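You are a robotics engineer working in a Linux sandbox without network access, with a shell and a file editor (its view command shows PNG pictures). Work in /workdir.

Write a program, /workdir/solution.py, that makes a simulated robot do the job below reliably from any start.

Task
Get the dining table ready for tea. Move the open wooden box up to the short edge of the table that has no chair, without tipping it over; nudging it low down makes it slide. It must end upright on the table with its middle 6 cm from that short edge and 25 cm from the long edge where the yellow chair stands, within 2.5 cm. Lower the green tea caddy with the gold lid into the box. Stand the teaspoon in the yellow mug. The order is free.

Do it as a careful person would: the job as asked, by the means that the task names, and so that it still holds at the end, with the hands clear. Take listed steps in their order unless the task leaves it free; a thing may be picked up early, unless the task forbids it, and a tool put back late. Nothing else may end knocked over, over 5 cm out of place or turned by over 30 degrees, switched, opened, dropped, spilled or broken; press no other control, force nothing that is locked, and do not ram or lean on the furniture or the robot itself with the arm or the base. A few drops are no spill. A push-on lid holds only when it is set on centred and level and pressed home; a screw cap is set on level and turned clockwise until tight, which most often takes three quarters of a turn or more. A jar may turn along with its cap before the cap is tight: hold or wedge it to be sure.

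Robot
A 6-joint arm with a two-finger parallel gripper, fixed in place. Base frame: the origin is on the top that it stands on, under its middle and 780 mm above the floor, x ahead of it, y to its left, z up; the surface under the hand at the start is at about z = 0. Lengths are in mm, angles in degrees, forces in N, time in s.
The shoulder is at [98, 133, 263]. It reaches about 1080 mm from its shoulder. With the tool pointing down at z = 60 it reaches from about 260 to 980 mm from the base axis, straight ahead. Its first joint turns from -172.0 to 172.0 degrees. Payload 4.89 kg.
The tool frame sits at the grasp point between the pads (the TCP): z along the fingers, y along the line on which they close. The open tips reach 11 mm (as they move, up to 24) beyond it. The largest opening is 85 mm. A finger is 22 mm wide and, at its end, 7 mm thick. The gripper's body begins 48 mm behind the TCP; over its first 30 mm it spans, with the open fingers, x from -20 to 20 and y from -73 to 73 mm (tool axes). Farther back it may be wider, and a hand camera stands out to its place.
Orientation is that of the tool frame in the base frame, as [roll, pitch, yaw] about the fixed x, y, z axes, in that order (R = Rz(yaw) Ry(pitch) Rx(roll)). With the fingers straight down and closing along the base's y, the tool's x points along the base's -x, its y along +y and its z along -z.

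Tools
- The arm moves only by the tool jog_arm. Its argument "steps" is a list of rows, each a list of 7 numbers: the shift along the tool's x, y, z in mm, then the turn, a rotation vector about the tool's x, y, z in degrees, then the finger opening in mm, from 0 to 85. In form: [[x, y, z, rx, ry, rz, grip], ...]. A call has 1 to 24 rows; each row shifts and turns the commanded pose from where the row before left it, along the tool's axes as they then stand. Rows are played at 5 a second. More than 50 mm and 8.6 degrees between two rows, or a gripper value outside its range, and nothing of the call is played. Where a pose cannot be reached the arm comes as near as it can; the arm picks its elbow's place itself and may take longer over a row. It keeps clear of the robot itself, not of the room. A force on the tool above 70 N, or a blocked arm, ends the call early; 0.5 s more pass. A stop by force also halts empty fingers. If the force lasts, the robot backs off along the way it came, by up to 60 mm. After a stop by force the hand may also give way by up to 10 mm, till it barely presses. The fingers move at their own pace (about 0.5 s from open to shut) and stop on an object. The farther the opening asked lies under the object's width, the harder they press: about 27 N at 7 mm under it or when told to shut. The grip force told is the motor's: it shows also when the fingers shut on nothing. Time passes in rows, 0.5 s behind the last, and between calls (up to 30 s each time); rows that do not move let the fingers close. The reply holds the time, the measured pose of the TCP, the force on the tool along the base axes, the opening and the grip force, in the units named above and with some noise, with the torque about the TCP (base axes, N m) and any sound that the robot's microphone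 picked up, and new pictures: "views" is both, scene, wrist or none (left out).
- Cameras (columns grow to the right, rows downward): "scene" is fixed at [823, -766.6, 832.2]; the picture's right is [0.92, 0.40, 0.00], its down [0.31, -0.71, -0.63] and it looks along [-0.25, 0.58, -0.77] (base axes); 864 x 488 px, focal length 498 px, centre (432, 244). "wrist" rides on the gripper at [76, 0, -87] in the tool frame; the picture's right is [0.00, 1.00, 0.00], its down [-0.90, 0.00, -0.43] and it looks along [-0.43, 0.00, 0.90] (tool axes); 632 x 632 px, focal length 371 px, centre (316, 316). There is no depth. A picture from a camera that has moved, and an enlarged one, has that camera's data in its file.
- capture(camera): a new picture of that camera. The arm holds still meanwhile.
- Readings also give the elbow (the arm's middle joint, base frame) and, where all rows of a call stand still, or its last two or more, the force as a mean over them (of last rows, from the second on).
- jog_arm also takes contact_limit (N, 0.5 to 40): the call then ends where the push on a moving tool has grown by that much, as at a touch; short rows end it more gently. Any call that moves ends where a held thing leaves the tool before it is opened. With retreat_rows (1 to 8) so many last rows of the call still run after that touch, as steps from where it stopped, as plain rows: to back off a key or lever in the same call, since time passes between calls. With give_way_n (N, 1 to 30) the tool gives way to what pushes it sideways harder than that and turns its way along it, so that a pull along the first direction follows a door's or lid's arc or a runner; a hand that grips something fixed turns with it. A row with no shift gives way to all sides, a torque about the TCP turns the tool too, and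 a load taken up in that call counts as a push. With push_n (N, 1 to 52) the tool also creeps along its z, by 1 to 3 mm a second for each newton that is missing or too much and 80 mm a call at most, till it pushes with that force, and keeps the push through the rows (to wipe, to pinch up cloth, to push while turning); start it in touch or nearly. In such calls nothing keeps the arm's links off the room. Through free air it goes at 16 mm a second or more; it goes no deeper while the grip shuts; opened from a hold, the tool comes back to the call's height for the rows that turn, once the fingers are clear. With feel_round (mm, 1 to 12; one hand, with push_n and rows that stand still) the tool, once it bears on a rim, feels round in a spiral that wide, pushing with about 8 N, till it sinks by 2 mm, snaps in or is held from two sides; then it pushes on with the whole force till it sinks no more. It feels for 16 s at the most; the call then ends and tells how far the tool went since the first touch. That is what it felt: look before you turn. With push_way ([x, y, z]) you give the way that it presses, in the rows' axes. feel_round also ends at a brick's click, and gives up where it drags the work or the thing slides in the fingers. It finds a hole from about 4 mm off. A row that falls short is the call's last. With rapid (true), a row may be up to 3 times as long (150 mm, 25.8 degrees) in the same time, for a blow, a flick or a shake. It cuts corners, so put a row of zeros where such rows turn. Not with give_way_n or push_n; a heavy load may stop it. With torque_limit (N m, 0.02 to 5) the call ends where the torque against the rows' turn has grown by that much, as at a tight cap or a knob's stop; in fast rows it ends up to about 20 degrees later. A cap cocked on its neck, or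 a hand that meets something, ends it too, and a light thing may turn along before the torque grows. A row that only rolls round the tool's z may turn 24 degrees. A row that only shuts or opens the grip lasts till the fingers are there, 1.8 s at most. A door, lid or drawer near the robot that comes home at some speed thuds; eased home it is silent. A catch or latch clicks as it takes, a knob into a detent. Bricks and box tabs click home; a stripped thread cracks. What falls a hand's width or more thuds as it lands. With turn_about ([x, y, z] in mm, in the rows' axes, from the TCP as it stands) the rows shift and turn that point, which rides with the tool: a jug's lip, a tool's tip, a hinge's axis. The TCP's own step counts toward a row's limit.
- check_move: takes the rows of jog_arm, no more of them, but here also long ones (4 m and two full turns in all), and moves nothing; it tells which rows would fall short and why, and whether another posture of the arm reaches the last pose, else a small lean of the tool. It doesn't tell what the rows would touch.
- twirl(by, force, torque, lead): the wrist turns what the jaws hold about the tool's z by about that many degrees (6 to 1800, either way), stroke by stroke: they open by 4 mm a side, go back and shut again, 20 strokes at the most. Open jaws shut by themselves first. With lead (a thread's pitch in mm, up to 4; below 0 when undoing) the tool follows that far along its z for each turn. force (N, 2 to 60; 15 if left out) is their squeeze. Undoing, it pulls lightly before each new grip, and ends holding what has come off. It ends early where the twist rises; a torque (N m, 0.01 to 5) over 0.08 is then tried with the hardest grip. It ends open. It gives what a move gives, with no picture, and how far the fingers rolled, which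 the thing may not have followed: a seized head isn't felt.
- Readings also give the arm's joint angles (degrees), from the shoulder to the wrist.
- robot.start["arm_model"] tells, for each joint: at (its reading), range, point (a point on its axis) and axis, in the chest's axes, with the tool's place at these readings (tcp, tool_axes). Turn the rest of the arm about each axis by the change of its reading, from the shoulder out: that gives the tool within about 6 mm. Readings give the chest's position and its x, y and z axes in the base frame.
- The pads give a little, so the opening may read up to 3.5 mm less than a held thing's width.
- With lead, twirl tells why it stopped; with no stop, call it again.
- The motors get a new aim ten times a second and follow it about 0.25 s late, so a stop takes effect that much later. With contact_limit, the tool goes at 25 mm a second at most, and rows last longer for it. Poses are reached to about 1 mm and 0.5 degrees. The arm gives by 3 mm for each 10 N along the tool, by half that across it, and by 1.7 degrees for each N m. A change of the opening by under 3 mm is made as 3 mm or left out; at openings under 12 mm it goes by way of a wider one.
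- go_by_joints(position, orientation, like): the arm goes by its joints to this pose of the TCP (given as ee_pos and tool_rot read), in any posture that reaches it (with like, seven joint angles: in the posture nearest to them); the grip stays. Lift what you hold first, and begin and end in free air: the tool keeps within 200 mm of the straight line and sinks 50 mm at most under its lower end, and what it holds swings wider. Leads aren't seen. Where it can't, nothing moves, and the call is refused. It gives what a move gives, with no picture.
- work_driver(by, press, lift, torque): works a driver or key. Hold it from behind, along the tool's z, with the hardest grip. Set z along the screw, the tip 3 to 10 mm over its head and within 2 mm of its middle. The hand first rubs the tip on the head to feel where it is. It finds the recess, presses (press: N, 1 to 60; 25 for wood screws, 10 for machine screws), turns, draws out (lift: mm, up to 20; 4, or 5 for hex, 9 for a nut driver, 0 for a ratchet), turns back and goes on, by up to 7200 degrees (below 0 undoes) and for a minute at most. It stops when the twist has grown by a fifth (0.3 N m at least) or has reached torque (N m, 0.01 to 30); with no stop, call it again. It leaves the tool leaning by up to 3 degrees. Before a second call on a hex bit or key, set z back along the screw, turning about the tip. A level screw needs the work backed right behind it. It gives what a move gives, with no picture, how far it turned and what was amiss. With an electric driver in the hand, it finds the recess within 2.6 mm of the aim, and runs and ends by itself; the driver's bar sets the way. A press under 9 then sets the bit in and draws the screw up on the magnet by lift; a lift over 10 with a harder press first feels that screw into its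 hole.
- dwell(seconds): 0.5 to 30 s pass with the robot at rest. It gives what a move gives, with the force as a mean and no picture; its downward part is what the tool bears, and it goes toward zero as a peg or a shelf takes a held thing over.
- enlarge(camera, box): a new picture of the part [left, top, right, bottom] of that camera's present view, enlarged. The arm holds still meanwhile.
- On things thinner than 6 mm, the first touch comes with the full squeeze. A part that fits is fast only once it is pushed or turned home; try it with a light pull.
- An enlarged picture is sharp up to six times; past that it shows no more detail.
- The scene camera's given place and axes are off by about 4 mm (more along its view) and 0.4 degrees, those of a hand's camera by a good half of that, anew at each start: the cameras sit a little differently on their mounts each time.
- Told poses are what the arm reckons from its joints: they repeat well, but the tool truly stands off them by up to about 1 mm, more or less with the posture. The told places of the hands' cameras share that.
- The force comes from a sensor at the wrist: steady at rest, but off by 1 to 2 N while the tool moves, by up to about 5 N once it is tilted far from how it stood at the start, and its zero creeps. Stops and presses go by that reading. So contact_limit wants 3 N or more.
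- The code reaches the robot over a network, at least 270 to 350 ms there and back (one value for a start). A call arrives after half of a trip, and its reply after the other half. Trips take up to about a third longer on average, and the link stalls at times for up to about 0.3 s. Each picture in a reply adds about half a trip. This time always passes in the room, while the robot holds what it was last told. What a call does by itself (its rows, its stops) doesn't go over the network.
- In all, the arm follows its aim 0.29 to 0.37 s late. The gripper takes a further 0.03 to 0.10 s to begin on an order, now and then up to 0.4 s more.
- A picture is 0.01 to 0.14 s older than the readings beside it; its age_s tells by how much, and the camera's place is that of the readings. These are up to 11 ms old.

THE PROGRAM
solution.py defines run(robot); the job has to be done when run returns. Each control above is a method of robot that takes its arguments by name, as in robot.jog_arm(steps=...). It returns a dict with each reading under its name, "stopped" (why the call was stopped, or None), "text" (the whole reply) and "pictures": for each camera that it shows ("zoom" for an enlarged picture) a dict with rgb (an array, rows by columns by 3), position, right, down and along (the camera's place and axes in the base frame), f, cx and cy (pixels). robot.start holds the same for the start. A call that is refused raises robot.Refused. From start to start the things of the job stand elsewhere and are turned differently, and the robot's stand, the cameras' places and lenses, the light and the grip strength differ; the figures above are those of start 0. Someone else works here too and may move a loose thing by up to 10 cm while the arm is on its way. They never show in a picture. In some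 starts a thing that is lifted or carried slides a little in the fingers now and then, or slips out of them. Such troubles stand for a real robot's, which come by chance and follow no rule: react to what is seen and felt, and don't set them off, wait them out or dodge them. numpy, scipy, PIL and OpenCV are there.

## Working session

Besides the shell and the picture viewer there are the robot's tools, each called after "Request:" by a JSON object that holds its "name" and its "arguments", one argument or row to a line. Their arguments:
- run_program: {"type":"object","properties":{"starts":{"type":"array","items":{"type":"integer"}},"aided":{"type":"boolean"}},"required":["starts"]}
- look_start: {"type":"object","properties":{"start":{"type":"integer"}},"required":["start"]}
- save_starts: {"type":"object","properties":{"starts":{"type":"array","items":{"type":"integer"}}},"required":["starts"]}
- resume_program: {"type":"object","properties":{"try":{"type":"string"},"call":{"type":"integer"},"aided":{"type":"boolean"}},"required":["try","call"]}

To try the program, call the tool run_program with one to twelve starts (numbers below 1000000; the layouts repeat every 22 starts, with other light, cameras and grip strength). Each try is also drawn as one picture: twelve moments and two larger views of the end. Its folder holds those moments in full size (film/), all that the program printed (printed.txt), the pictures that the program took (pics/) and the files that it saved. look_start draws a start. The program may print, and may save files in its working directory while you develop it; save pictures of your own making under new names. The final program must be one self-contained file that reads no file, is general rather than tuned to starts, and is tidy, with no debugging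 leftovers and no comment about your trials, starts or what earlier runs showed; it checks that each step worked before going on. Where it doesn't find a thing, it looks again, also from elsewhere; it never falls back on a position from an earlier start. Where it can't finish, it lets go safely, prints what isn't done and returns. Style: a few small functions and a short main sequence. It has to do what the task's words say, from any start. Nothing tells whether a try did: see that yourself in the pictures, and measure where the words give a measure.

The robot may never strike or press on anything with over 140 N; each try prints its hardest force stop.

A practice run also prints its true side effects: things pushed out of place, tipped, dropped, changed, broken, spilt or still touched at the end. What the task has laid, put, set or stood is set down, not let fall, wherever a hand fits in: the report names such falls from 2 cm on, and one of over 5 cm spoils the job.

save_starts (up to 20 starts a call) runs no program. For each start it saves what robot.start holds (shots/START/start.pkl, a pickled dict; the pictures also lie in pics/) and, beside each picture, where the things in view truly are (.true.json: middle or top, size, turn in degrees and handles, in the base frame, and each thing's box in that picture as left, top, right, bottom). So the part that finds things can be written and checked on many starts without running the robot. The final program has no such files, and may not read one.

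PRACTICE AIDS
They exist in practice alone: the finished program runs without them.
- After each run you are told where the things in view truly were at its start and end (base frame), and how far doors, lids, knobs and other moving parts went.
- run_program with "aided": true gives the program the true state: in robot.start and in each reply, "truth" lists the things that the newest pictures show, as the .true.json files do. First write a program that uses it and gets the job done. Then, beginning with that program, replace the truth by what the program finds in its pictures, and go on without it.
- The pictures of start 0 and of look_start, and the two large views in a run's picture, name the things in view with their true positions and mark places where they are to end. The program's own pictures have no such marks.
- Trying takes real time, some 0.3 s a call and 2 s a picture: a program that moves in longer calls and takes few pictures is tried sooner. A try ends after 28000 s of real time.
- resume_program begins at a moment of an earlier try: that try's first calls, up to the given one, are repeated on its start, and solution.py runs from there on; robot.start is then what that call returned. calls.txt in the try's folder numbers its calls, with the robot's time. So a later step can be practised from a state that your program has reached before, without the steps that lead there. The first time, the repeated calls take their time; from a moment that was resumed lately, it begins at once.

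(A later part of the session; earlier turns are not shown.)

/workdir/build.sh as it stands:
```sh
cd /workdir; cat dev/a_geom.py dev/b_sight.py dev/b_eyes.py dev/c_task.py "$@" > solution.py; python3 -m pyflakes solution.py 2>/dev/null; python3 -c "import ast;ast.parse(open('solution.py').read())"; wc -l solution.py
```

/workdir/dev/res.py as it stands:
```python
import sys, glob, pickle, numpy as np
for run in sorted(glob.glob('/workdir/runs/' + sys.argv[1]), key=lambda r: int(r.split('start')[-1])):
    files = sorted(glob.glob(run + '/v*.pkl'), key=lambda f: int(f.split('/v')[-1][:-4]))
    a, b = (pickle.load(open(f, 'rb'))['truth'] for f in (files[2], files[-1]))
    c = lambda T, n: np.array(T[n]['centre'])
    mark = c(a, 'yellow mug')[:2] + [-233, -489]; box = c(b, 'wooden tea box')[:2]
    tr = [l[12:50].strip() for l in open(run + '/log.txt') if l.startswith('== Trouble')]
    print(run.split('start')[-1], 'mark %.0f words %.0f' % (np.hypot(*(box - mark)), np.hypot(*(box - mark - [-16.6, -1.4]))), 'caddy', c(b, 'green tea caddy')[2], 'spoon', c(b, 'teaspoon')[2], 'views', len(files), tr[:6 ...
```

Request:
{"name": "run_program", "arguments": {
  "starts": [0,8,14,4020,231,237,235,3005,6010,6016,6019,6021],
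  "aided": true
}}

```text
start 0: the program ran to its end; ended at 304 s after 127 calls; force stops 0; side effects: none; picture: runs/064_start0/film.png
truly, at the start (base frame, mm): wooden tea box middle [588.0, -522.0, 43.0], turned -45.0 degrees; dining table top [329.0, 39.0, 0.0], turned -47.0 degrees; green tea caddy middle [473.0, -334.0, 48.0], turned 128.0 degrees; teaspoon middle [839.0, -362.0, 6.0], turned 162.0 degrees; yellow mug middle [848.0, -98.0, 46.0], turned -45.0 degrees; green tea caddy lid middle [473.0, -334.0, 100.0], turned to -0.0 degrees (shut 0.0, open 110.0); coaster middle [298.0, 19.0, 4.0], turned -45.0 degrees
truly, at the end (base frame, mm): wooden tea box middle [602.0, -585.0, 43.0], turned -47.0 degrees; dining table top [329.0, 39.0, 0.0], turned -47.0 degrees; green tea caddy middle [600.0, -583.0, 54.0], turned 43.0 degrees; teaspoon middle [852.0, -87.0, 64.0], turned 83.0 degrees; yellow mug middle [848.0, -98.0, 46.0], turned -45.0 degrees; green tea caddy lid middle [600.0, -584.0, 106.0], turned to -0.0 degrees (shut 0.0, open 110.0)
truly, parts that move: green tea caddy lid turns from 0 (shut) to 110 (open) degrees: -0 at the start, -0 to -0 on the way, -0 at the end
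Trouble: the caddy slipped out of the fingers.
The table is ready for tea.

start 8: the program ran to its end; ended at 241 s after 96 calls; force stops 0; side effects: none; picture: runs/064_start8/film.png
truly, at the start (base frame, mm): wooden tea box middle [651.0, -325.0, 43.0], turned -45.0 degrees; dining table top [293.0, 74.0, 0.0], turned -47.0 degrees; green tea caddy middle [382.0, -376.0, 48.0], turned -102.0 degrees; teaspoon middle [962.0, -139.0, 6.0], turned -41.0 degrees; yellow mug middle [812.0, -63.0, 46.0], turned -45.0 degrees; green tea caddy lid middle [381.0, -376.0, 100.0], turned to -0.0 degrees (shut 0.0, open 110.0)
truly, at the end (base frame, mm): wooden tea box middle [573.0, -555.0, 43.0], turned -47.0 degrees; dining table top [293.0, 74.0, 0.0], turned -47.0 degrees; green tea caddy middle [574.0, -553.0, 54.0], turned -137.0 degrees; teaspoon middle [817.0, -50.0, 65.0], turned 72.0 degrees; yellow mug middle [812.0, -63.0, 46.0], turned -45.0 degrees; green tea caddy lid middle [574.0, -553.0, 106.0], turned to -0.0 degrees (shut 0.0, open 110.0)
truly, parts that move: green tea caddy lid turns from 0 (shut) to 110 (open) degrees: -0 at the start, -0 to -0 on the way, -0 at the end
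The table is ready for tea.

start 14: the program ran to its end; ended at 214 s after 87 calls; force stops 0; side effects: none; picture: runs/064_start14/film.png
truly, at the start (base frame, mm): wooden tea box middle [536.0, -387.0, 43.0], turned -45.0 degrees; dining table top [364.0, 4.0, 0.0], turned -46.0 degrees; green tea caddy middle [490.0, -712.0, 48.0], turned -88.0 degrees; teaspoon middle [638.0, -122.0, 6.0], turned 59.0 degrees; yellow mug middle [883.0, -133.0, 46.0], turned -45.0 degrees; coaster middle [333.0, -16.0, 4.0], turned -45.0 degrees
truly, at the end (base frame, mm): wooden tea box middle [640.0, -627.0, 43.0], turned -47.0 degrees; dining table top [364.0, 4.0, 0.0], turned -46.0 degrees; green tea caddy middle [639.0, -623.0, 54.0], turned -137.0 degrees; green tea caddy lid middle [638.0, -622.0, 106.0], turned to -0.0 degrees (shut 0.0, open 110.0)
truly, parts that move: green tea caddy lid turns from 0 (shut) to 110 (open) degrees: -0 at the start, -0 to 1.1 on the way, -0 at the end
The table is ready for tea.

start 4020: the program ran to its end; ended at 274 s after 115 calls; force stops 0; side effects: none; picture: runs/064_start4020/film.png
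truly, at the start (base frame, mm): wooden tea box middle [616.0, -400.0, 43.0], turned -45.0 degrees; dining table top [293.0, 4.0, 0.0], turned -47.0 degrees; green tea caddy middle [264.0, -613.0, 48.0], turned -159.0 degrees; teaspoon middle [551.0, -212.0, 6.0], turned 32.0 degrees; yellow mug middle [812.0, -133.0, 46.0], turned -45.0 degrees; green tea caddy lid middle [263.0, -613.0, 100.0], turned to -0.0 degrees (shut 0.0, open 110.0)
truly, at the end (base frame, mm): wooden tea box middle [570.0, -624.0, 43.0], turned -47.0 degrees; dining table top [293.0, 4.0, 0.0], turned -47.0 degrees; green tea caddy middle [568.0, -625.0, 54.0], turned -136.0 degrees; teaspoon middle [821.0, -124.0, 68.0], turned 93.0 degrees; yellow mug middle [812.0, -133.0, 46.0], turned -45.0 degrees; green tea caddy lid middle [567.0, -624.0, 106.0], turned to -0.0 degrees (shut 0.0, open 110.0)
truly, parts that move: green tea caddy lid turns from 0 (shut) to 110 (open) degrees: -0 at the start, -0 to -0 on the way, -0 at the end
The table is ready for tea.

start 231: the program ran to its end; ended at 228 s after 89 calls; force stops 0; side effects: none; picture: runs/064_start231/film.png
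truly, at the start (base frame, mm): wooden tea box middle [649.0, -273.0, 43.0], turned -45.0 degrees; dining table top [364.0, 74.0, 0.0], turned -47.0 degrees; green tea caddy middle [456.0, -292.0, 48.0], turned 116.0 degrees; teaspoon middle [793.0, -385.0, 6.0], turned -127.0 degrees; yellow mug middle [883.0, -63.0, 46.0], turned -45.0 degrees; green tea caddy lid middle [457.0, -292.0, 100.0], turned to -0.0 degrees (shut 0.0, open 110.0); coaster middle [333.0, 54.0, 4.0], turned -45.0 degrees
truly, at the end (base frame, mm): wooden tea box middle [639.0, -544.0, 43.0], turned -47.0 degrees; dining table top [364.0, 74.0, 0.0], turned -47.0 degrees; green tea caddy middle [641.0, -539.0, 54.0], turned 43.0 degrees; teaspoon middle [894.0, -51.0, 68.0], turned 86.0 degrees; yellow mug middle [883.0, -63.0, 46.0], turned -45.0 degrees; green tea caddy lid middle [641.0, -539.0, 106.0], turned to -0.0 degrees (shut 0.0, open 110.0)
truly, parts that move: green tea caddy lid turns from 0 (shut) to 110 (open) degrees: -0 at the start, -0 to -0 on the way, -0 at the end
The table is ready for tea.

start 237: the program ran to its end; ended at 607 s after 248 calls; force stops 0; side effects: none; picture: runs/064_start237/film.png
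truly, at the start (base frame, mm): wooden tea box middle [745.0, -408.0, 43.0], turned -45.0 degrees; dining table top [293.0, 74.0, 0.0], turned -46.0 degrees; green tea caddy middle [293.0, -566.0, 48.0], turned -118.0 degrees; teaspoon middle [512.0, -219.0, 6.0], turned 149.0 degrees; yellow mug middle [812.0, -62.0, 46.0], turned -45.0 degrees
truly, at the end (base frame, mm): wooden tea box middle [572.0, -549.0, 43.0], turned -46.0 degrees; dining table top [293.0, 74.0, 0.0], turned -46.0 degrees; green tea caddy middle [575.0, -547.0, 54.0], turned 44.0 degrees; teaspoon middle [818.0, -51.0, 65.0], turned 82.0 degrees; yellow mug middle [812.0, -62.0, 46.0], turned -45.0 degrees; green tea caddy lid middle [576.0, -547.0, 106.0], turned to -0.0 degrees (shut 0.0, open 110.0)
truly, parts that move: green tea caddy lid turns from 0 (shut) to 110 (open) degrees: -0 at the start, -0 to 0.1 on the way, -0 at the end
Trouble: the spoon slipped out of the fingers.
Trouble: the spoon slipped out of the fingers.
Trouble: the spoon slipped out of the fingers.
Trouble: the caddy slipped out of the fingers.
Trouble: the caddy slipped out of the fingers.
The table is ready for tea.

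start 235: the program ran to its end; ended at 301 s after 116 calls; force stops 0; side effects: none; picture: runs/064_start235/film.png
truly, at the start (base frame, mm): wooden tea box middle [539.0, -153.0, 43.0], turned -45.0 degrees; dining table top [329.0, 110.0, 0.0], turned -47.0 degrees; green tea caddy middle [291.0, -472.0, 48.0], turned -76.0 degrees; teaspoon middle [853.0, -306.0, 6.0], turned -49.0 degrees; yellow mug middle [848.0, -27.0, 46.0], turned -45.0 degrees; green tea caddy lid middle [291.0, -473.0, 100.0], turned to -0.0 degrees (shut 0.0, open 110.0)
truly, at the end (base frame, mm): wooden tea box middle [606.0, -514.0, 43.0], turned -46.0 degrees; green tea caddy middle [602.0, -511.0, 54.0], turned 44.0 degrees; yellow mug middle [848.0, -27.0, 46.0], turned -45.0 degrees; green tea caddy lid middle [602.0, -511.0, 106.0], turned to -0.0 degrees (shut 0.0, open 110.0)
truly, parts that move: green tea caddy lid turns from 0 (shut) to 110 (open) degrees: -0 at the start, -0 to -0 on the way, -0 at the end
Trouble: the spoon slipped out of the fingers.
The table is ready for tea.

start 3005: the program ran to its end; ended at 325 s after 134 calls; force stops 0; side effects: none; picture: runs/064_start3005/film.png
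truly, at the start (base frame, mm): wooden tea box middle [534.0, -590.0, 43.0], turned -45.0 degrees; dining table top [364.0, 74.0, 0.0], turned -46.0 degrees; green tea caddy middle [432.0, -499.0, 48.0], turned 124.0 degrees; teaspoon middle [645.0, -191.0, 6.0], turned 177.0 degrees; yellow mug middle [883.0, -62.0, 46.0], turned -45.0 degrees
truly, at the end (base frame, mm): wooden tea box middle [646.0, -554.0, 43.0], turned -47.0 degrees; dining table top [364.0, 74.0, 0.0], turned -46.0 degrees; green tea caddy middle [644.0, -548.0, 54.0], turned -137.0 degrees; teaspoon middle [877.0, -47.0, 60.0], turned 79.0 degrees; yellow mug middle [883.0, -62.0, 46.0], turned -45.0 degrees; green tea caddy lid middle [644.0, -547.0, 106.0], turned to -0.0 degrees (shut 0.0, open 110.0)
truly, parts that move: green tea caddy lid turns from 0 (shut) to 110 (open) degrees: -0 at the start, -0 to 31.5 on the way, -0 at the end
Trouble: the caddy has slid in the fingers.
The table is ready for tea.

start 6010: the program ran to its end; ended at 423 s after 167 calls; force stops 0; side effects: none; picture: runs/064_start6010/film.png
truly, at the start (base frame, mm): wooden tea box middle [619.0, -409.0, 43.0], turned -45.0 degrees; green tea caddy middle [360.0, -572.0, 48.0], turned -145.0 degrees; teaspoon middle [883.0, -324.0, 6.0], turned -114.0 degrees; yellow mug middle [848.0, -98.0, 46.0], turned -45.0 degrees; green tea caddy lid middle [359.0, -572.0, 100.0], turned to -0.0 degrees (shut 0.0, open 110.0)
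truly, at the end (base frame, mm): wooden tea box middle [603.0, -588.0, 43.0], turned -46.0 degrees; green tea caddy middle [600.0, -587.0, 54.0], turned -137.0 degrees; teaspoon middle [850.0, -89.0, 63.0], turned 84.0 degrees; yellow mug middle [848.0, -98.0, 46.0], turned -45.0 degrees; green tea caddy lid middle [599.0, -586.0, 106.0], turned to -0.0 degrees (shut 0.0, open 110.0)
truly, parts that move: green tea caddy lid turns from 0 (shut) to 110 (open) degrees: -0 at the start, -0 to 69.7 on the way, -0 at the end
Trouble: the spoon has slid in the fingers.
Trouble: the caddy has slid in the fingers.
The table is ready for tea.

start 6016: the program ran to its end; ended at 210 s after 87 calls; force stops 0; side effects: none; picture: runs/064_start6016/film.png
truly, at the start (base frame, mm): wooden tea box middle [687.0, -481.0, 43.0], turned -45.0 degrees; dining table top [329.0, 39.0, 0.0], turned -46.0 degrees; green tea caddy middle [306.0, -540.0, 48.0], turned 70.0 degrees; teaspoon middle [701.0, -275.0, 6.0], turned 103.0 degrees; yellow mug middle [848.0, -98.0, 46.0], turned -45.0 degrees; green tea caddy lid middle [306.0, -540.0, 100.0], turned to -0.0 degrees (shut 0.0, open 110.0)
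truly, at the end (base frame, mm): wooden tea box middle [604.0, -586.0, 43.0], turned -47.0 degrees; dining table top [329.0, 39.0, 0.0], turned -46.0 degrees; green tea caddy middle [602.0, -582.0, 54.0], turned 43.0 degrees; teaspoon middle [851.0, -85.0, 64.0], turned 83.0 degrees; yellow mug middle [848.0, -98.0, 46.0], turned -45.0 degrees; green tea caddy lid middle [603.0, -583.0, 106.0], turned to -0.0 degrees (shut 0.0, open 110.0)
truly, parts that move: green tea caddy lid turns from 0 (shut) to 110 (open) degrees: -0 at the start, -0 to -0 on the way, -0 at the end
The table is ready for tea.

start 6019: the program ran to its end; ended at 214 s after 88 calls; force stops 0; side effects: none; picture: runs/064_start6019/film.png
truly, at the start (base frame, mm): wooden tea box middle [534.0, -590.0, 43.0], turned -45.0 degrees; dining table top [364.0, 74.0, 0.0], turned -46.0 degrees; green tea caddy middle [432.0, -499.0, 48.0], turned 124.0 degrees; teaspoon middle [645.0, -191.0, 6.0], turned 177.0 degrees; yellow mug middle [883.0, -62.0, 46.0], turned -45.0 degrees; green tea caddy lid middle [432.0, -499.0, 100.0], turned to -0.0 degrees (shut 0.0, open 110.0)
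truly, at the end (base frame, mm): wooden tea box middle [638.0, -548.0, 43.0], turned -47.0 degrees; dining table top [364.0, 74.0, 0.0], turned -46.0 degrees; green tea caddy middle [638.0, -547.0, 54.0], turned -136.0 degrees; teaspoon middle [887.0, -49.0, 65.0], turned 67.0 degrees; yellow mug middle [883.0, -62.0, 46.0], turned -45.0 degrees; green tea caddy lid middle [637.0, -547.0, 106.0], turned to -0.0 degrees (shut 0.0, open 110.0)
truly, parts that move: green tea caddy lid turns from 0 (shut) to 110 (open) degrees: -0 at the start, -0 to 1.1 on the way, -0 at the end
The table is ready for tea.

start 6021: the program ran to its end; ended at 249 s after 92 calls; force stops 0; side effects: none; picture: runs/064_start6021/film.png
truly, at the start (base frame, mm): wooden tea box middle [539.0, -153.0, 43.0], turned -45.0 degrees; dining table top [329.0, 110.0, 0.0], turned -47.0 degrees; green tea caddy middle [291.0, -472.0, 48.0], turned -76.0 degrees; teaspoon middle [853.0, -306.0, 6.0], turned -49.0 degrees; yellow mug middle [848.0, -27.0, 46.0], turned -45.0 degrees; green tea caddy lid middle [291.0, -473.0, 100.0], turned to -0.0 degrees (shut 0.0, open 110.0)
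truly, at the end (base frame, mm): wooden tea box middle [606.0, -517.0, 43.0], turned -46.0 degrees; dining table top [329.0, 110.0, 0.0], turned -47.0 degrees; green tea caddy middle [605.0, -512.0, 54.0], turned 43.0 degrees; teaspoon middle [852.0, -15.0, 64.0], turned 85.0 degrees; yellow mug middle [848.0, -27.0, 46.0], turned -45.0 degrees; green tea caddy lid middle [605.0, -512.0, 106.0], turned to -0.0 degrees (shut 0.0, open 110.0)
truly, parts that move: green tea caddy lid turns from 0 (shut) to 110 (open) degrees: -0 at the start, -0 to 0.8 on the way, -0 at the end
The table is ready for tea.
```

```bash
cd /workdir && python3 dev/res.py '064*'
```

```text
0 mark 13 words 5 caddy 54.0 spoon 64.0 views 43 ['the caddy slipped out of the fingers.']
8 mark 7 words 11 caddy 54.0 spoon 65.0 views 34 []
14 mark 11 words 8 caddy 54.0 spoon 63.0 views 31 []
231 mark 14 words 11 caddy 54.0 spoon 68.0 views 31 []
235 mark 9 words 8 caddy 54.0 spoon 60.0 views 40 ['the spoon slipped out of the fingers.']
237 mark 7 words 10 caddy 54.0 spoon 65.0 views 82 ['the spoon slipped out of the fingers.', 'the spoon slipped out of the fingers.', 'the spoon slipped out of the fingers.', 'the caddy slipped out of the fingers.', 'the caddy slipped out of the fingers.']
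3005 mark 5 words 13 caddy 54.0 spoon 60.0 views 46 ['the caddy has slid in the fingers.']
4020 mark 9 words 8 caddy 54.0 spoon 68.0 views 42 []
6010 mark 12 words 5 caddy 54.0 spoon 63.0 views 54 ['the spoon has slid in the fingers.', 'the caddy has slid in the fingers.']
6016 mark 11 words 6 caddy 54.0 spoon 64.0 views 31 []
6019 mark 12 words 6 caddy 54.0 spoon 65.0 views 31 []
6021 mark 9 words 8 caddy 54.0 spoon 64.0 views 33 []
```

```bash
cd /workdir && sh build.sh && cp solution.py final_v5.py && diff final_v4.py solution.py; awk 'length>110' solution.py | wc -l; grep -n "truth\|pickle\|open(" solution.py
```

```text
1154 solution.py
28c28
< SPOON_HOLD = 22                         # from the handle's end
---
> SPOON_HOLDS = 22, 12                    # from the handle's end
61c61
<     return np.array([np.cos(np.radians(angle)), np.sin(np.radians(angle)), 0.0])
---
>     return np.array([np.cos(np.radians(angle)), np.sin(np.radians(angle)), 0 * angle])
134c134
<     """The least distance from the points to the cuboids around the things; < 0: inside."""
---
>     """The least distance from the points to the upright prisms around the things; < 0: inside."""
137,139c137,140
<         low, high = bounds(place.shape)
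<         local = (points - place.at) @ turn("z", place.yaw)
<         beyond = np.maximum((low - local) - 1000 * UP, local - high)
---
>         ways = np.c_[way(place.yaw + np.arange(0, 360, 15)), UP]
>         limits = (np.vstack([corners for _, corners in parts_at(place)]) @ ways).max(axis=0)
>         spans = points @ ways - limits
>         beyond = np.c_[spans[:, :-1].max(axis=1), spans[:, -1]]
753,756c754,760
<         top = eyes[name].at + bounds(eyes[name].shape)[1][2] * UP
<         options = [(Pose(top - axes @ [aside, 0, tip_reach(0)], axes), -0.2 * abs(tilt) - abs(aside))
<                    for heading in range(0, 360, 15) for tilt, aside in ((0, 0), (15, 6), (-15, -6))
<                    for axes in [attitude(heading, tilt)]]
---
>         at, yaw, shape = eyes[name]
>         options = []
>         for along, heading, lean in product((0, -40, 40), range(0, 360, 20), (0, 20, -20, 35, -35)):
>             axes = attitude(heading, 0, lean)
>             lower_edge = axes @ [0, 6 * np.sign(lean), tip_reach(0)]
>             top = at + along * way(yaw) + bounds(shape)[1][2] * UP
>             options.append((Pose(top - lower_edge, axes), -0.2 * abs(lean) - 0.05 * abs(along)))
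764c768
<     if not arm.feel(raised(pose, -12), step=2):
---
>     if not arm.feel(raised(pose, -16), step=2):
769c773,774
<     arm.play(arm.path([arm.pose, Pose(arm.pose.at + shift, pose.axes)], 6), push_n=4)
---
>     arm.play(arm.path([arm.pose, Pose(arm.pose.at + shift, pose.axes)], 6),
>              push_n=6, push_way=(-UP @ pose.axes).tolist())
837,841c842,847
<     spoon = eyes["spoon"]
<     hold = spoon.at - (SPOON_LENGTH / 2 - SPOON_HOLD) * way(spoon.yaw)
<     options = [(Pose(hold - axes @ PAD_CORNER, axes), 0.5 * tilt - 0.7 * abs(askew))
<                for tilt, askew in product((30, 20, 10, 0), (0, 6, -6, 12, -12))
<                for axes in [attitude(spoon.yaw + askew, tilt)]]
---
>     at, yaw, _ = eyes["spoon"]
>     options = []
>     for hold, tilt, askew in product(SPOON_HOLDS, (40, 30, 20, 10, 0), (0, 6, -6, 12, -12)):
>         axes = attitude(yaw + askew, tilt)
>         pose = Pose(at - (SPOON_LENGTH / 2 - hold) * way(yaw) - axes @ PAD_CORNER, axes)
>         options.append((pose, hold - 0.5 * abs(tilt - 30) - 0.7 * abs(askew)))
0
```

Request:
{"name": "run_program", "arguments": {
  "starts": [7000,7001,7002,7003,7004,7005,7006,7007,7008,7009,7010,7011]
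}}

```text
start 7000: the program ran to its end; ended at 214 s after 89 calls; force stops 0; side effects: none; picture: runs/065_start7000/film.png
truly, at the start (base frame, mm): wooden tea box middle [619.0, -409.0, 43.0], turned -45.0 degrees; dining table top [329.0, 39.0, 0.0], turned -47.0 degrees; green tea caddy middle [360.0, -572.0, 48.0], turned -145.0 degrees; teaspoon middle [883.0, -324.0, 6.0], turned -114.0 degrees; yellow mug middle [848.0, -98.0, 46.0], turned -45.0 degrees; green tea caddy lid middle [359.0, -572.0, 100.0], turned to -0.0 degrees (shut 0.0, open 110.0)
truly, at the end (base frame, mm): wooden tea box middle [608.0, -591.0, 43.0], turned -46.0 degrees; dining table top [329.0, 39.0, 0.0], turned -47.0 degrees; green tea caddy middle [608.0, -586.0, 54.0], turned -137.0 degrees; teaspoon middle [853.0, -85.0, 66.0], turned 55.0 degrees; yellow mug middle [848.0, -98.0, 46.0], turned -45.0 degrees; green tea caddy lid middle [607.0, -586.0, 106.0], turned to -0.0 degrees (shut 0.0, open 110.0)
truly, parts that move: green tea caddy lid turns from 0 (shut) to 110 (open) degrees: -0 at the start, -0 to -0 on the way, -0 at the end
The table is ready for tea.

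start 7001: the program ran to its end; ended at 217 s after 87 calls; force stops 0; side effects: none; picture: runs/065_start7001/film.png
truly, at the start (base frame, mm): wooden tea box middle [503.0, -295.0, 43.0], turned -45.0 degrees; dining table top [329.0, 110.0, 0.0], turned -47.0 degrees; green tea caddy middle [416.0, -566.0, 48.0], turned 75.0 degrees; teaspoon middle [762.0, -290.0, 6.0], turned 144.0 degrees; yellow mug middle [848.0, -27.0, 46.0], turned -45.0 degrees; green tea caddy lid middle [416.0, -566.0, 100.0], turned to -0.0 degrees (shut 0.0, open 110.0)
truly, at the end (base frame, mm): wooden tea box middle [602.0, -516.0, 43.0], turned -47.0 degrees; dining table top [329.0, 110.0, 0.0], turned -47.0 degrees; green tea caddy middle [602.0, -517.0, 54.0], turned 43.0 degrees; teaspoon middle [842.0, -16.0, 59.0], turned 87.0 degrees; yellow mug middle [848.0, -27.0, 46.0], turned -45.0 degrees; green tea caddy lid middle [602.0, -518.0, 106.0], turned to -0.0 degrees (shut 0.0, open 110.0)
truly, parts that move: green tea caddy lid turns from 0 (shut) to 110 (open) degrees: -0 at the start, -0 to -0 on the way, -0 at the end
The table is ready for tea.

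start 7002: the program ran to its end; ended at 290 s after 115 calls; force stops 0; side effects: none; picture: runs/065_start7002/film.png
truly, at the start (base frame, mm): wooden tea box middle [493.0, -579.0, 43.0], turned -45.0 degrees; dining table top [364.0, 4.0, 0.0], turned -46.0 degrees; green tea caddy middle [311.0, -589.0, 48.0], turned 150.0 degrees; teaspoon middle [729.0, -425.0, 6.0], turned 94.0 degrees; yellow mug middle [883.0, -133.0, 46.0], turned -45.0 degrees; green tea caddy lid middle [311.0, -588.0, 100.0], turned to -0.0 degrees (shut 0.0, open 110.0)
truly, at the end (base frame, mm): wooden tea box middle [641.0, -623.0, 43.0], turned -46.0 degrees; dining table top [364.0, 4.0, 0.0], turned -46.0 degrees; green tea caddy middle [640.0, -622.0, 54.0], turned -136.0 degrees; yellow mug middle [883.0, -133.0, 46.0], turned -45.0 degrees; green tea caddy lid middle [639.0, -622.0, 106.0], turned to -0.0 degrees (shut 0.0, open 110.0)
truly, parts that move: green tea caddy lid turns from 0 (shut) to 110 (open) degrees: -0 at the start, -0 to 0.8 on the way, -0 at the end
Trouble: the spoon slipped out of the fingers.
The table is ready for tea.

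start 7003: the program ran to its end; ended at 307 s after 130 calls; force stops 0; side effects: none; picture: runs/065_start7003/film.png
truly, at the start (base frame, mm): wooden tea box middle [643.0, -526.0, 43.0], turned -45.0 degrees; dining table top [329.0, 39.0, 0.0], turned -47.0 degrees; green tea caddy middle [343.0, -549.0, 48.0], turned -86.0 degrees; teaspoon middle [733.0, -288.0, 6.0], turned -17.0 degrees; yellow mug middle [848.0, -98.0, 46.0], turned -45.0 degrees; green tea caddy lid middle [342.0, -550.0, 100.0], turned to -0.0 degrees (shut 0.0, open 110.0)
truly, at the end (base frame, mm): wooden tea box middle [608.0, -584.0, 43.0], turned -46.0 degrees; dining table top [329.0, 39.0, 0.0], turned -47.0 degrees; green tea caddy middle [610.0, -581.0, 54.0], turned -136.0 degrees; teaspoon middle [855.0, -86.0, 66.0], turned 84.0 degrees; yellow mug middle [848.0, -98.0, 46.0], turned -45.0 degrees; green tea caddy lid middle [609.0, -581.0, 106.0], turned to -0.0 degrees (shut 0.0, open 110.0)
truly, parts that move: green tea caddy lid turns from 0 (shut) to 110 (open) degrees: -0 at the start, -0 to -0 on the way, -0 at the end
Trouble: the caddy slipped out of the fingers.
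The table is ready for tea.

start 7004: the program ran to its end; ended at 216 s after 88 calls; force stops 0; side effects: none; picture: runs/065_start7004/film.png
truly, at the start (base frame, mm): wooden tea box middle [651.0, -325.0, 43.0], turned -45.0 degrees; dining table top [293.0, 74.0, 0.0], turned -47.0 degrees; green tea caddy middle [382.0, -376.0, 48.0], turned -102.0 degrees; teaspoon middle [962.0, -139.0, 6.0], turned -41.0 degrees; yellow mug middle [812.0, -63.0, 46.0], turned -45.0 degrees; green tea caddy lid middle [381.0, -376.0, 100.0], turned to -0.0 degrees (shut 0.0, open 110.0)
truly, at the end (base frame, mm): wooden tea box middle [574.0, -555.0, 43.0], turned -47.0 degrees; dining table top [293.0, 74.0, 0.0], turned -47.0 degrees; green tea caddy middle [576.0, -550.0, 54.0], turned -137.0 degrees; teaspoon middle [818.0, -50.0, 65.0], turned 84.0 degrees; yellow mug middle [812.0, -63.0, 46.0], turned -45.0 degrees; green tea caddy lid middle [576.0, -550.0, 106.0], turned to -0.0 degrees (shut 0.0, open 110.0)
truly, parts that move: green tea caddy lid turns from 0 (shut) to 110 (open) degrees: -0 at the start, -0 to -0 on the way, -0 at the end
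The table is ready for tea.

start 7005: the program ran to its end; ended at 237 s after 103 calls; force stops 0; side effects: none; picture: runs/065_start7005/film.png
truly, at the start (base frame, mm): wooden tea box middle [524.0, -431.0, 43.0], turned -45.0 degrees; dining table top [364.0, 74.0, 0.0], turned -47.0 degrees; green tea caddy middle [394.0, -541.0, 48.0], turned -121.0 degrees; teaspoon middle [584.0, -164.0, 6.0], turned 20.0 degrees; yellow mug middle [883.0, -63.0, 46.0], turned -45.0 degrees; coaster middle [333.0, 54.0, 4.0], turned -45.0 degrees
truly, at the end (base frame, mm): wooden tea box middle [644.0, -556.0, 43.0], turned -46.0 degrees; dining table top [364.0, 74.0, 0.0], turned -47.0 degrees; green tea caddy middle [643.0, -555.0, 54.0], turned -136.0 degrees; teaspoon middle [888.0, -51.0, 65.0], turned 87.0 degrees; yellow mug middle [883.0, -63.0, 46.0], turned -45.0 degrees; green tea caddy lid middle [642.0, -555.0, 106.0], turned to -0.0 degrees (shut 0.0, open 110.0)
truly, parts that move: green tea caddy lid turns from 0 (shut) to 110 (open) degrees: -0 at the start, -0 to -0 on the way, -0 at the end
Trouble: there is no room to push the box.
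The table is ready for tea.

start 7006: the program ran to its end; ended at 331 s after 150 calls; force stops 0; side effects: none; picture: runs/065_start7006/film.png
truly, at the start (base frame, mm): wooden tea box middle [687.0, -481.0, 43.0], turned -45.0 degrees; dining table top [329.0, 39.0, 0.0], turned -46.0 degrees; green tea caddy middle [306.0, -540.0, 48.0], turned 70.0 degrees; teaspoon middle [701.0, -275.0, 6.0], turned 103.0 degrees; yellow mug middle [848.0, -98.0, 46.0], turned -45.0 degrees; coaster middle [298.0, 19.0, 4.0], turned -45.0 degrees
truly, at the end (base frame, mm): wooden tea box middle [608.0, -585.0, 43.0], turned -46.0 degrees; dining table top [329.0, 39.0, 0.0], turned -46.0 degrees; green tea caddy middle [606.0, -584.0, 54.0], turned 44.0 degrees; teaspoon middle [851.0, -87.0, 64.0], turned 84.0 degrees; yellow mug middle [848.0, -98.0, 46.0], turned -45.0 degrees; green tea caddy lid middle [607.0, -584.0, 106.0], turned to -0.0 degrees (shut 0.0, open 110.0)
truly, parts that move: green tea caddy lid turns from 0 (shut) to 110 (open) degrees: -0 at the start, -0 to -0 on the way, -0 at the end
Trouble: the spoon slipped out of the fingers.
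The table is ready for tea.

start 7007: the program ran to its end; ended at 511 s after 204 calls; force stops 0; side effects: none; picture: runs/065_start7007/film.png
truly, at the start (base frame, mm): wooden tea box middle [649.0, -273.0, 43.0], turned -45.0 degrees; dining table top [364.0, 74.0, 0.0], turned -47.0 degrees; green tea caddy middle [456.0, -292.0, 48.0], turned 116.0 degrees; teaspoon middle [793.0, -385.0, 6.0], turned -127.0 degrees; yellow mug middle [883.0, -63.0, 46.0], turned -45.0 degrees; green tea caddy lid middle [457.0, -292.0, 100.0], turned to -0.0 degrees (shut 0.0, open 110.0)
truly, at the end (base frame, mm): wooden tea box middle [644.0, -556.0, 43.0], turned -47.0 degrees; dining table top [364.0, 74.0, 0.0], turned -47.0 degrees; green tea caddy middle [645.0, -550.0, 54.0], turned 43.0 degrees; teaspoon middle [895.0, -50.0, 68.0], turned 84.0 degrees; yellow mug middle [883.0, -62.0, 46.0], turned -45.0 degrees; green tea caddy lid middle [645.0, -550.0, 106.0], turned to -0.0 degrees (shut 0.0, open 110.0)
truly, parts that move: green tea caddy lid turns from 0 (shut) to 110 (open) degrees: -0 at the start, -0 to 40.2 on the way, -0 at the end
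Trouble: the caddy has slid in the fingers.
Trouble: the caddy slipped out of the fingers.
The table is ready for tea.

start 7008: the program ran to its end; ended at 311 s after 123 calls; force stops 0; side effects: none; picture: runs/065_start7008/film.png
truly, at the start (base frame, mm): wooden tea box middle [697.0, -374.0, 43.0], turned -45.0 degrees; dining table top [329.0, 110.0, 0.0], turned -46.0 degrees; green tea caddy middle [393.0, -230.0, 48.0], turned -32.0 degrees; teaspoon middle [927.0, -167.0, 6.0], turned -102.0 degrees; yellow mug middle [848.0, -27.0, 46.0], turned -45.0 degrees; green tea caddy lid middle [392.0, -230.0, 100.0], turned to -0.0 degrees (shut 0.0, open 110.0)
truly, at the end (base frame, mm): wooden tea box middle [609.0, -510.0, 43.0], turned -47.0 degrees; dining table top [329.0, 110.0, 0.0], turned -46.0 degrees; green tea caddy middle [611.0, -507.0, 54.0], turned 43.0 degrees; teaspoon middle [851.0, -15.0, 65.0], turned 68.0 degrees; yellow mug middle [848.0, -27.0, 46.0], turned -45.0 degrees; green tea caddy lid middle [611.0, -507.0, 106.0], turned to -0.0 degrees (shut 0.0, open 110.0)
truly, parts that move: green tea caddy lid turns from 0 (shut) to 110 (open) degrees: -0 at the start, -0 to 1 on the way, -0 at the end
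Trouble: the spoon slipped out of the fingers.
The table is ready for tea.

start 7009: the program ran to its end; ended at 207 s after 88 calls; force stops 0; side effects: none; picture: runs/065_start7009/film.png
truly, at the start (base frame, mm): wooden tea box middle [534.0, -590.0, 43.0], turned -45.0 degrees; dining table top [364.0, 74.0, 0.0], turned -47.0 degrees; green tea caddy middle [431.0, -499.0, 48.0], turned 124.0 degrees; teaspoon middle [644.0, -191.0, 6.0], turned 177.0 degrees; yellow mug middle [883.0, -63.0, 46.0], turned -45.0 degrees; green tea caddy lid middle [432.0, -499.0, 100.0], turned to -0.0 degrees (shut 0.0, open 110.0)
truly, at the end (base frame, mm): wooden tea box middle [638.0, -547.0, 43.0], turned -47.0 degrees; dining table top [364.0, 74.0, 0.0], turned -47.0 degrees; green tea caddy middle [637.0, -545.0, 54.0], turned -137.0 degrees; teaspoon middle [887.0, -49.0, 64.0], turned 82.0 degrees; yellow mug middle [883.0, -63.0, 46.0], turned -45.0 degrees; green tea caddy lid middle [637.0, -545.0, 106.0], turned to -0.0 degrees (shut 0.0, open 110.0)
truly, parts that move: green tea caddy lid turns from 0 (shut) to 110 (open) degrees: -0 at the start, -0 to -0 on the way, -0 at the end
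The table is ready for tea.

start 7010: the program ran to its end; ended at 221 s after 87 calls; force stops 0; side effects: none; picture: runs/065_start7010/film.png
truly, at the start (base frame, mm): wooden tea box middle [536.0, -387.0, 43.0], turned -45.0 degrees; dining table top [364.0, 4.0, 0.0], turned -46.0 degrees; green tea caddy middle [490.0, -712.0, 48.0], turned -88.0 degrees; teaspoon middle [638.0, -122.0, 6.0], turned 59.0 degrees; yellow mug middle [883.0, -133.0, 46.0], turned -45.0 degrees
truly, at the end (base frame, mm): wooden tea box middle [643.0, -621.0, 43.0], turned -46.0 degrees; dining table top [364.0, 4.0, 0.0], turned -46.0 degrees; green tea caddy middle [641.0, -616.0, 54.0], turned -136.0 degrees; teaspoon middle [888.0, -121.0, 65.0], turned 88.0 degrees; yellow mug middle [883.0, -133.0, 46.0], turned -45.0 degrees; green tea caddy lid middle [640.0, -616.0, 106.0], turned to -0.0 degrees (shut 0.0, open 110.0)
truly, parts that move: green tea caddy lid turns from 0 (shut) to 110 (open) degrees: -0 at the start, -0 to -0 on the way, -0 at the end
The table is ready for tea.

start 7011: the program ran to its end; ended at 414 s after 160 calls; force stops 0; side effects: none; picture: runs/065_start7011/film.png
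truly, at the start (base frame, mm): wooden tea box middle [539.0, -153.0, 43.0], turned -45.0 degrees; dining table top [329.0, 110.0, 0.0], turned -46.0 degrees; green tea caddy middle [292.0, -472.0, 48.0], turned -76.0 degrees; teaspoon middle [853.0, -306.0, 6.0], turned -49.0 degrees; yellow mug middle [848.0, -27.0, 46.0], turned -45.0 degrees
truly, at the end (base frame, mm): wooden tea box middle [603.0, -513.0, 43.0], turned -47.0 degrees; dining table top [329.0, 110.0, 0.0], turned -46.0 degrees; green tea caddy middle [610.0, -519.0, 54.0], turned 45.0 degrees; yellow mug middle [848.0, -27.0, 46.0], turned -45.0 degrees; green tea caddy lid middle [611.0, -519.0, 106.0], turned to -0.0 degrees (shut 0.0, open 110.0)
truly, parts that move: green tea caddy lid turns from 0 (shut) to 110 (open) degrees: -0 at the start, -0 to 13.6 on the way, -0 at the end
Trouble: the spoon slipped out of the fingers.
Trouble: the spoon is not where it was.
The table is ready for tea.
```

```bash
cd /workdir && cat > dev/endpics.py <<'EOF'
import sys, glob, cv2, numpy as np
rows=[]
for r in sys.argv[1:]:
    fs=sorted(glob.glob(f'runs/{r}/pics/*_wrist.png'))[-3:]
    ims=[cv2.resize(cv2.imread(f)[60:420,136:496],(300,300),interpolation=cv2.INTER_AREA) for f in fs]
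    cv2.putText(ims[0],r,(4,16),0,.55,(255,255,255),2); rows.append(np.hstack(ims))
cv2.imwrite('/tmp/m.png',np.vstack(rows))
EOF
python3 dev/endpics.py 065_start7002 065_start7011
```

```text
(no output)
```

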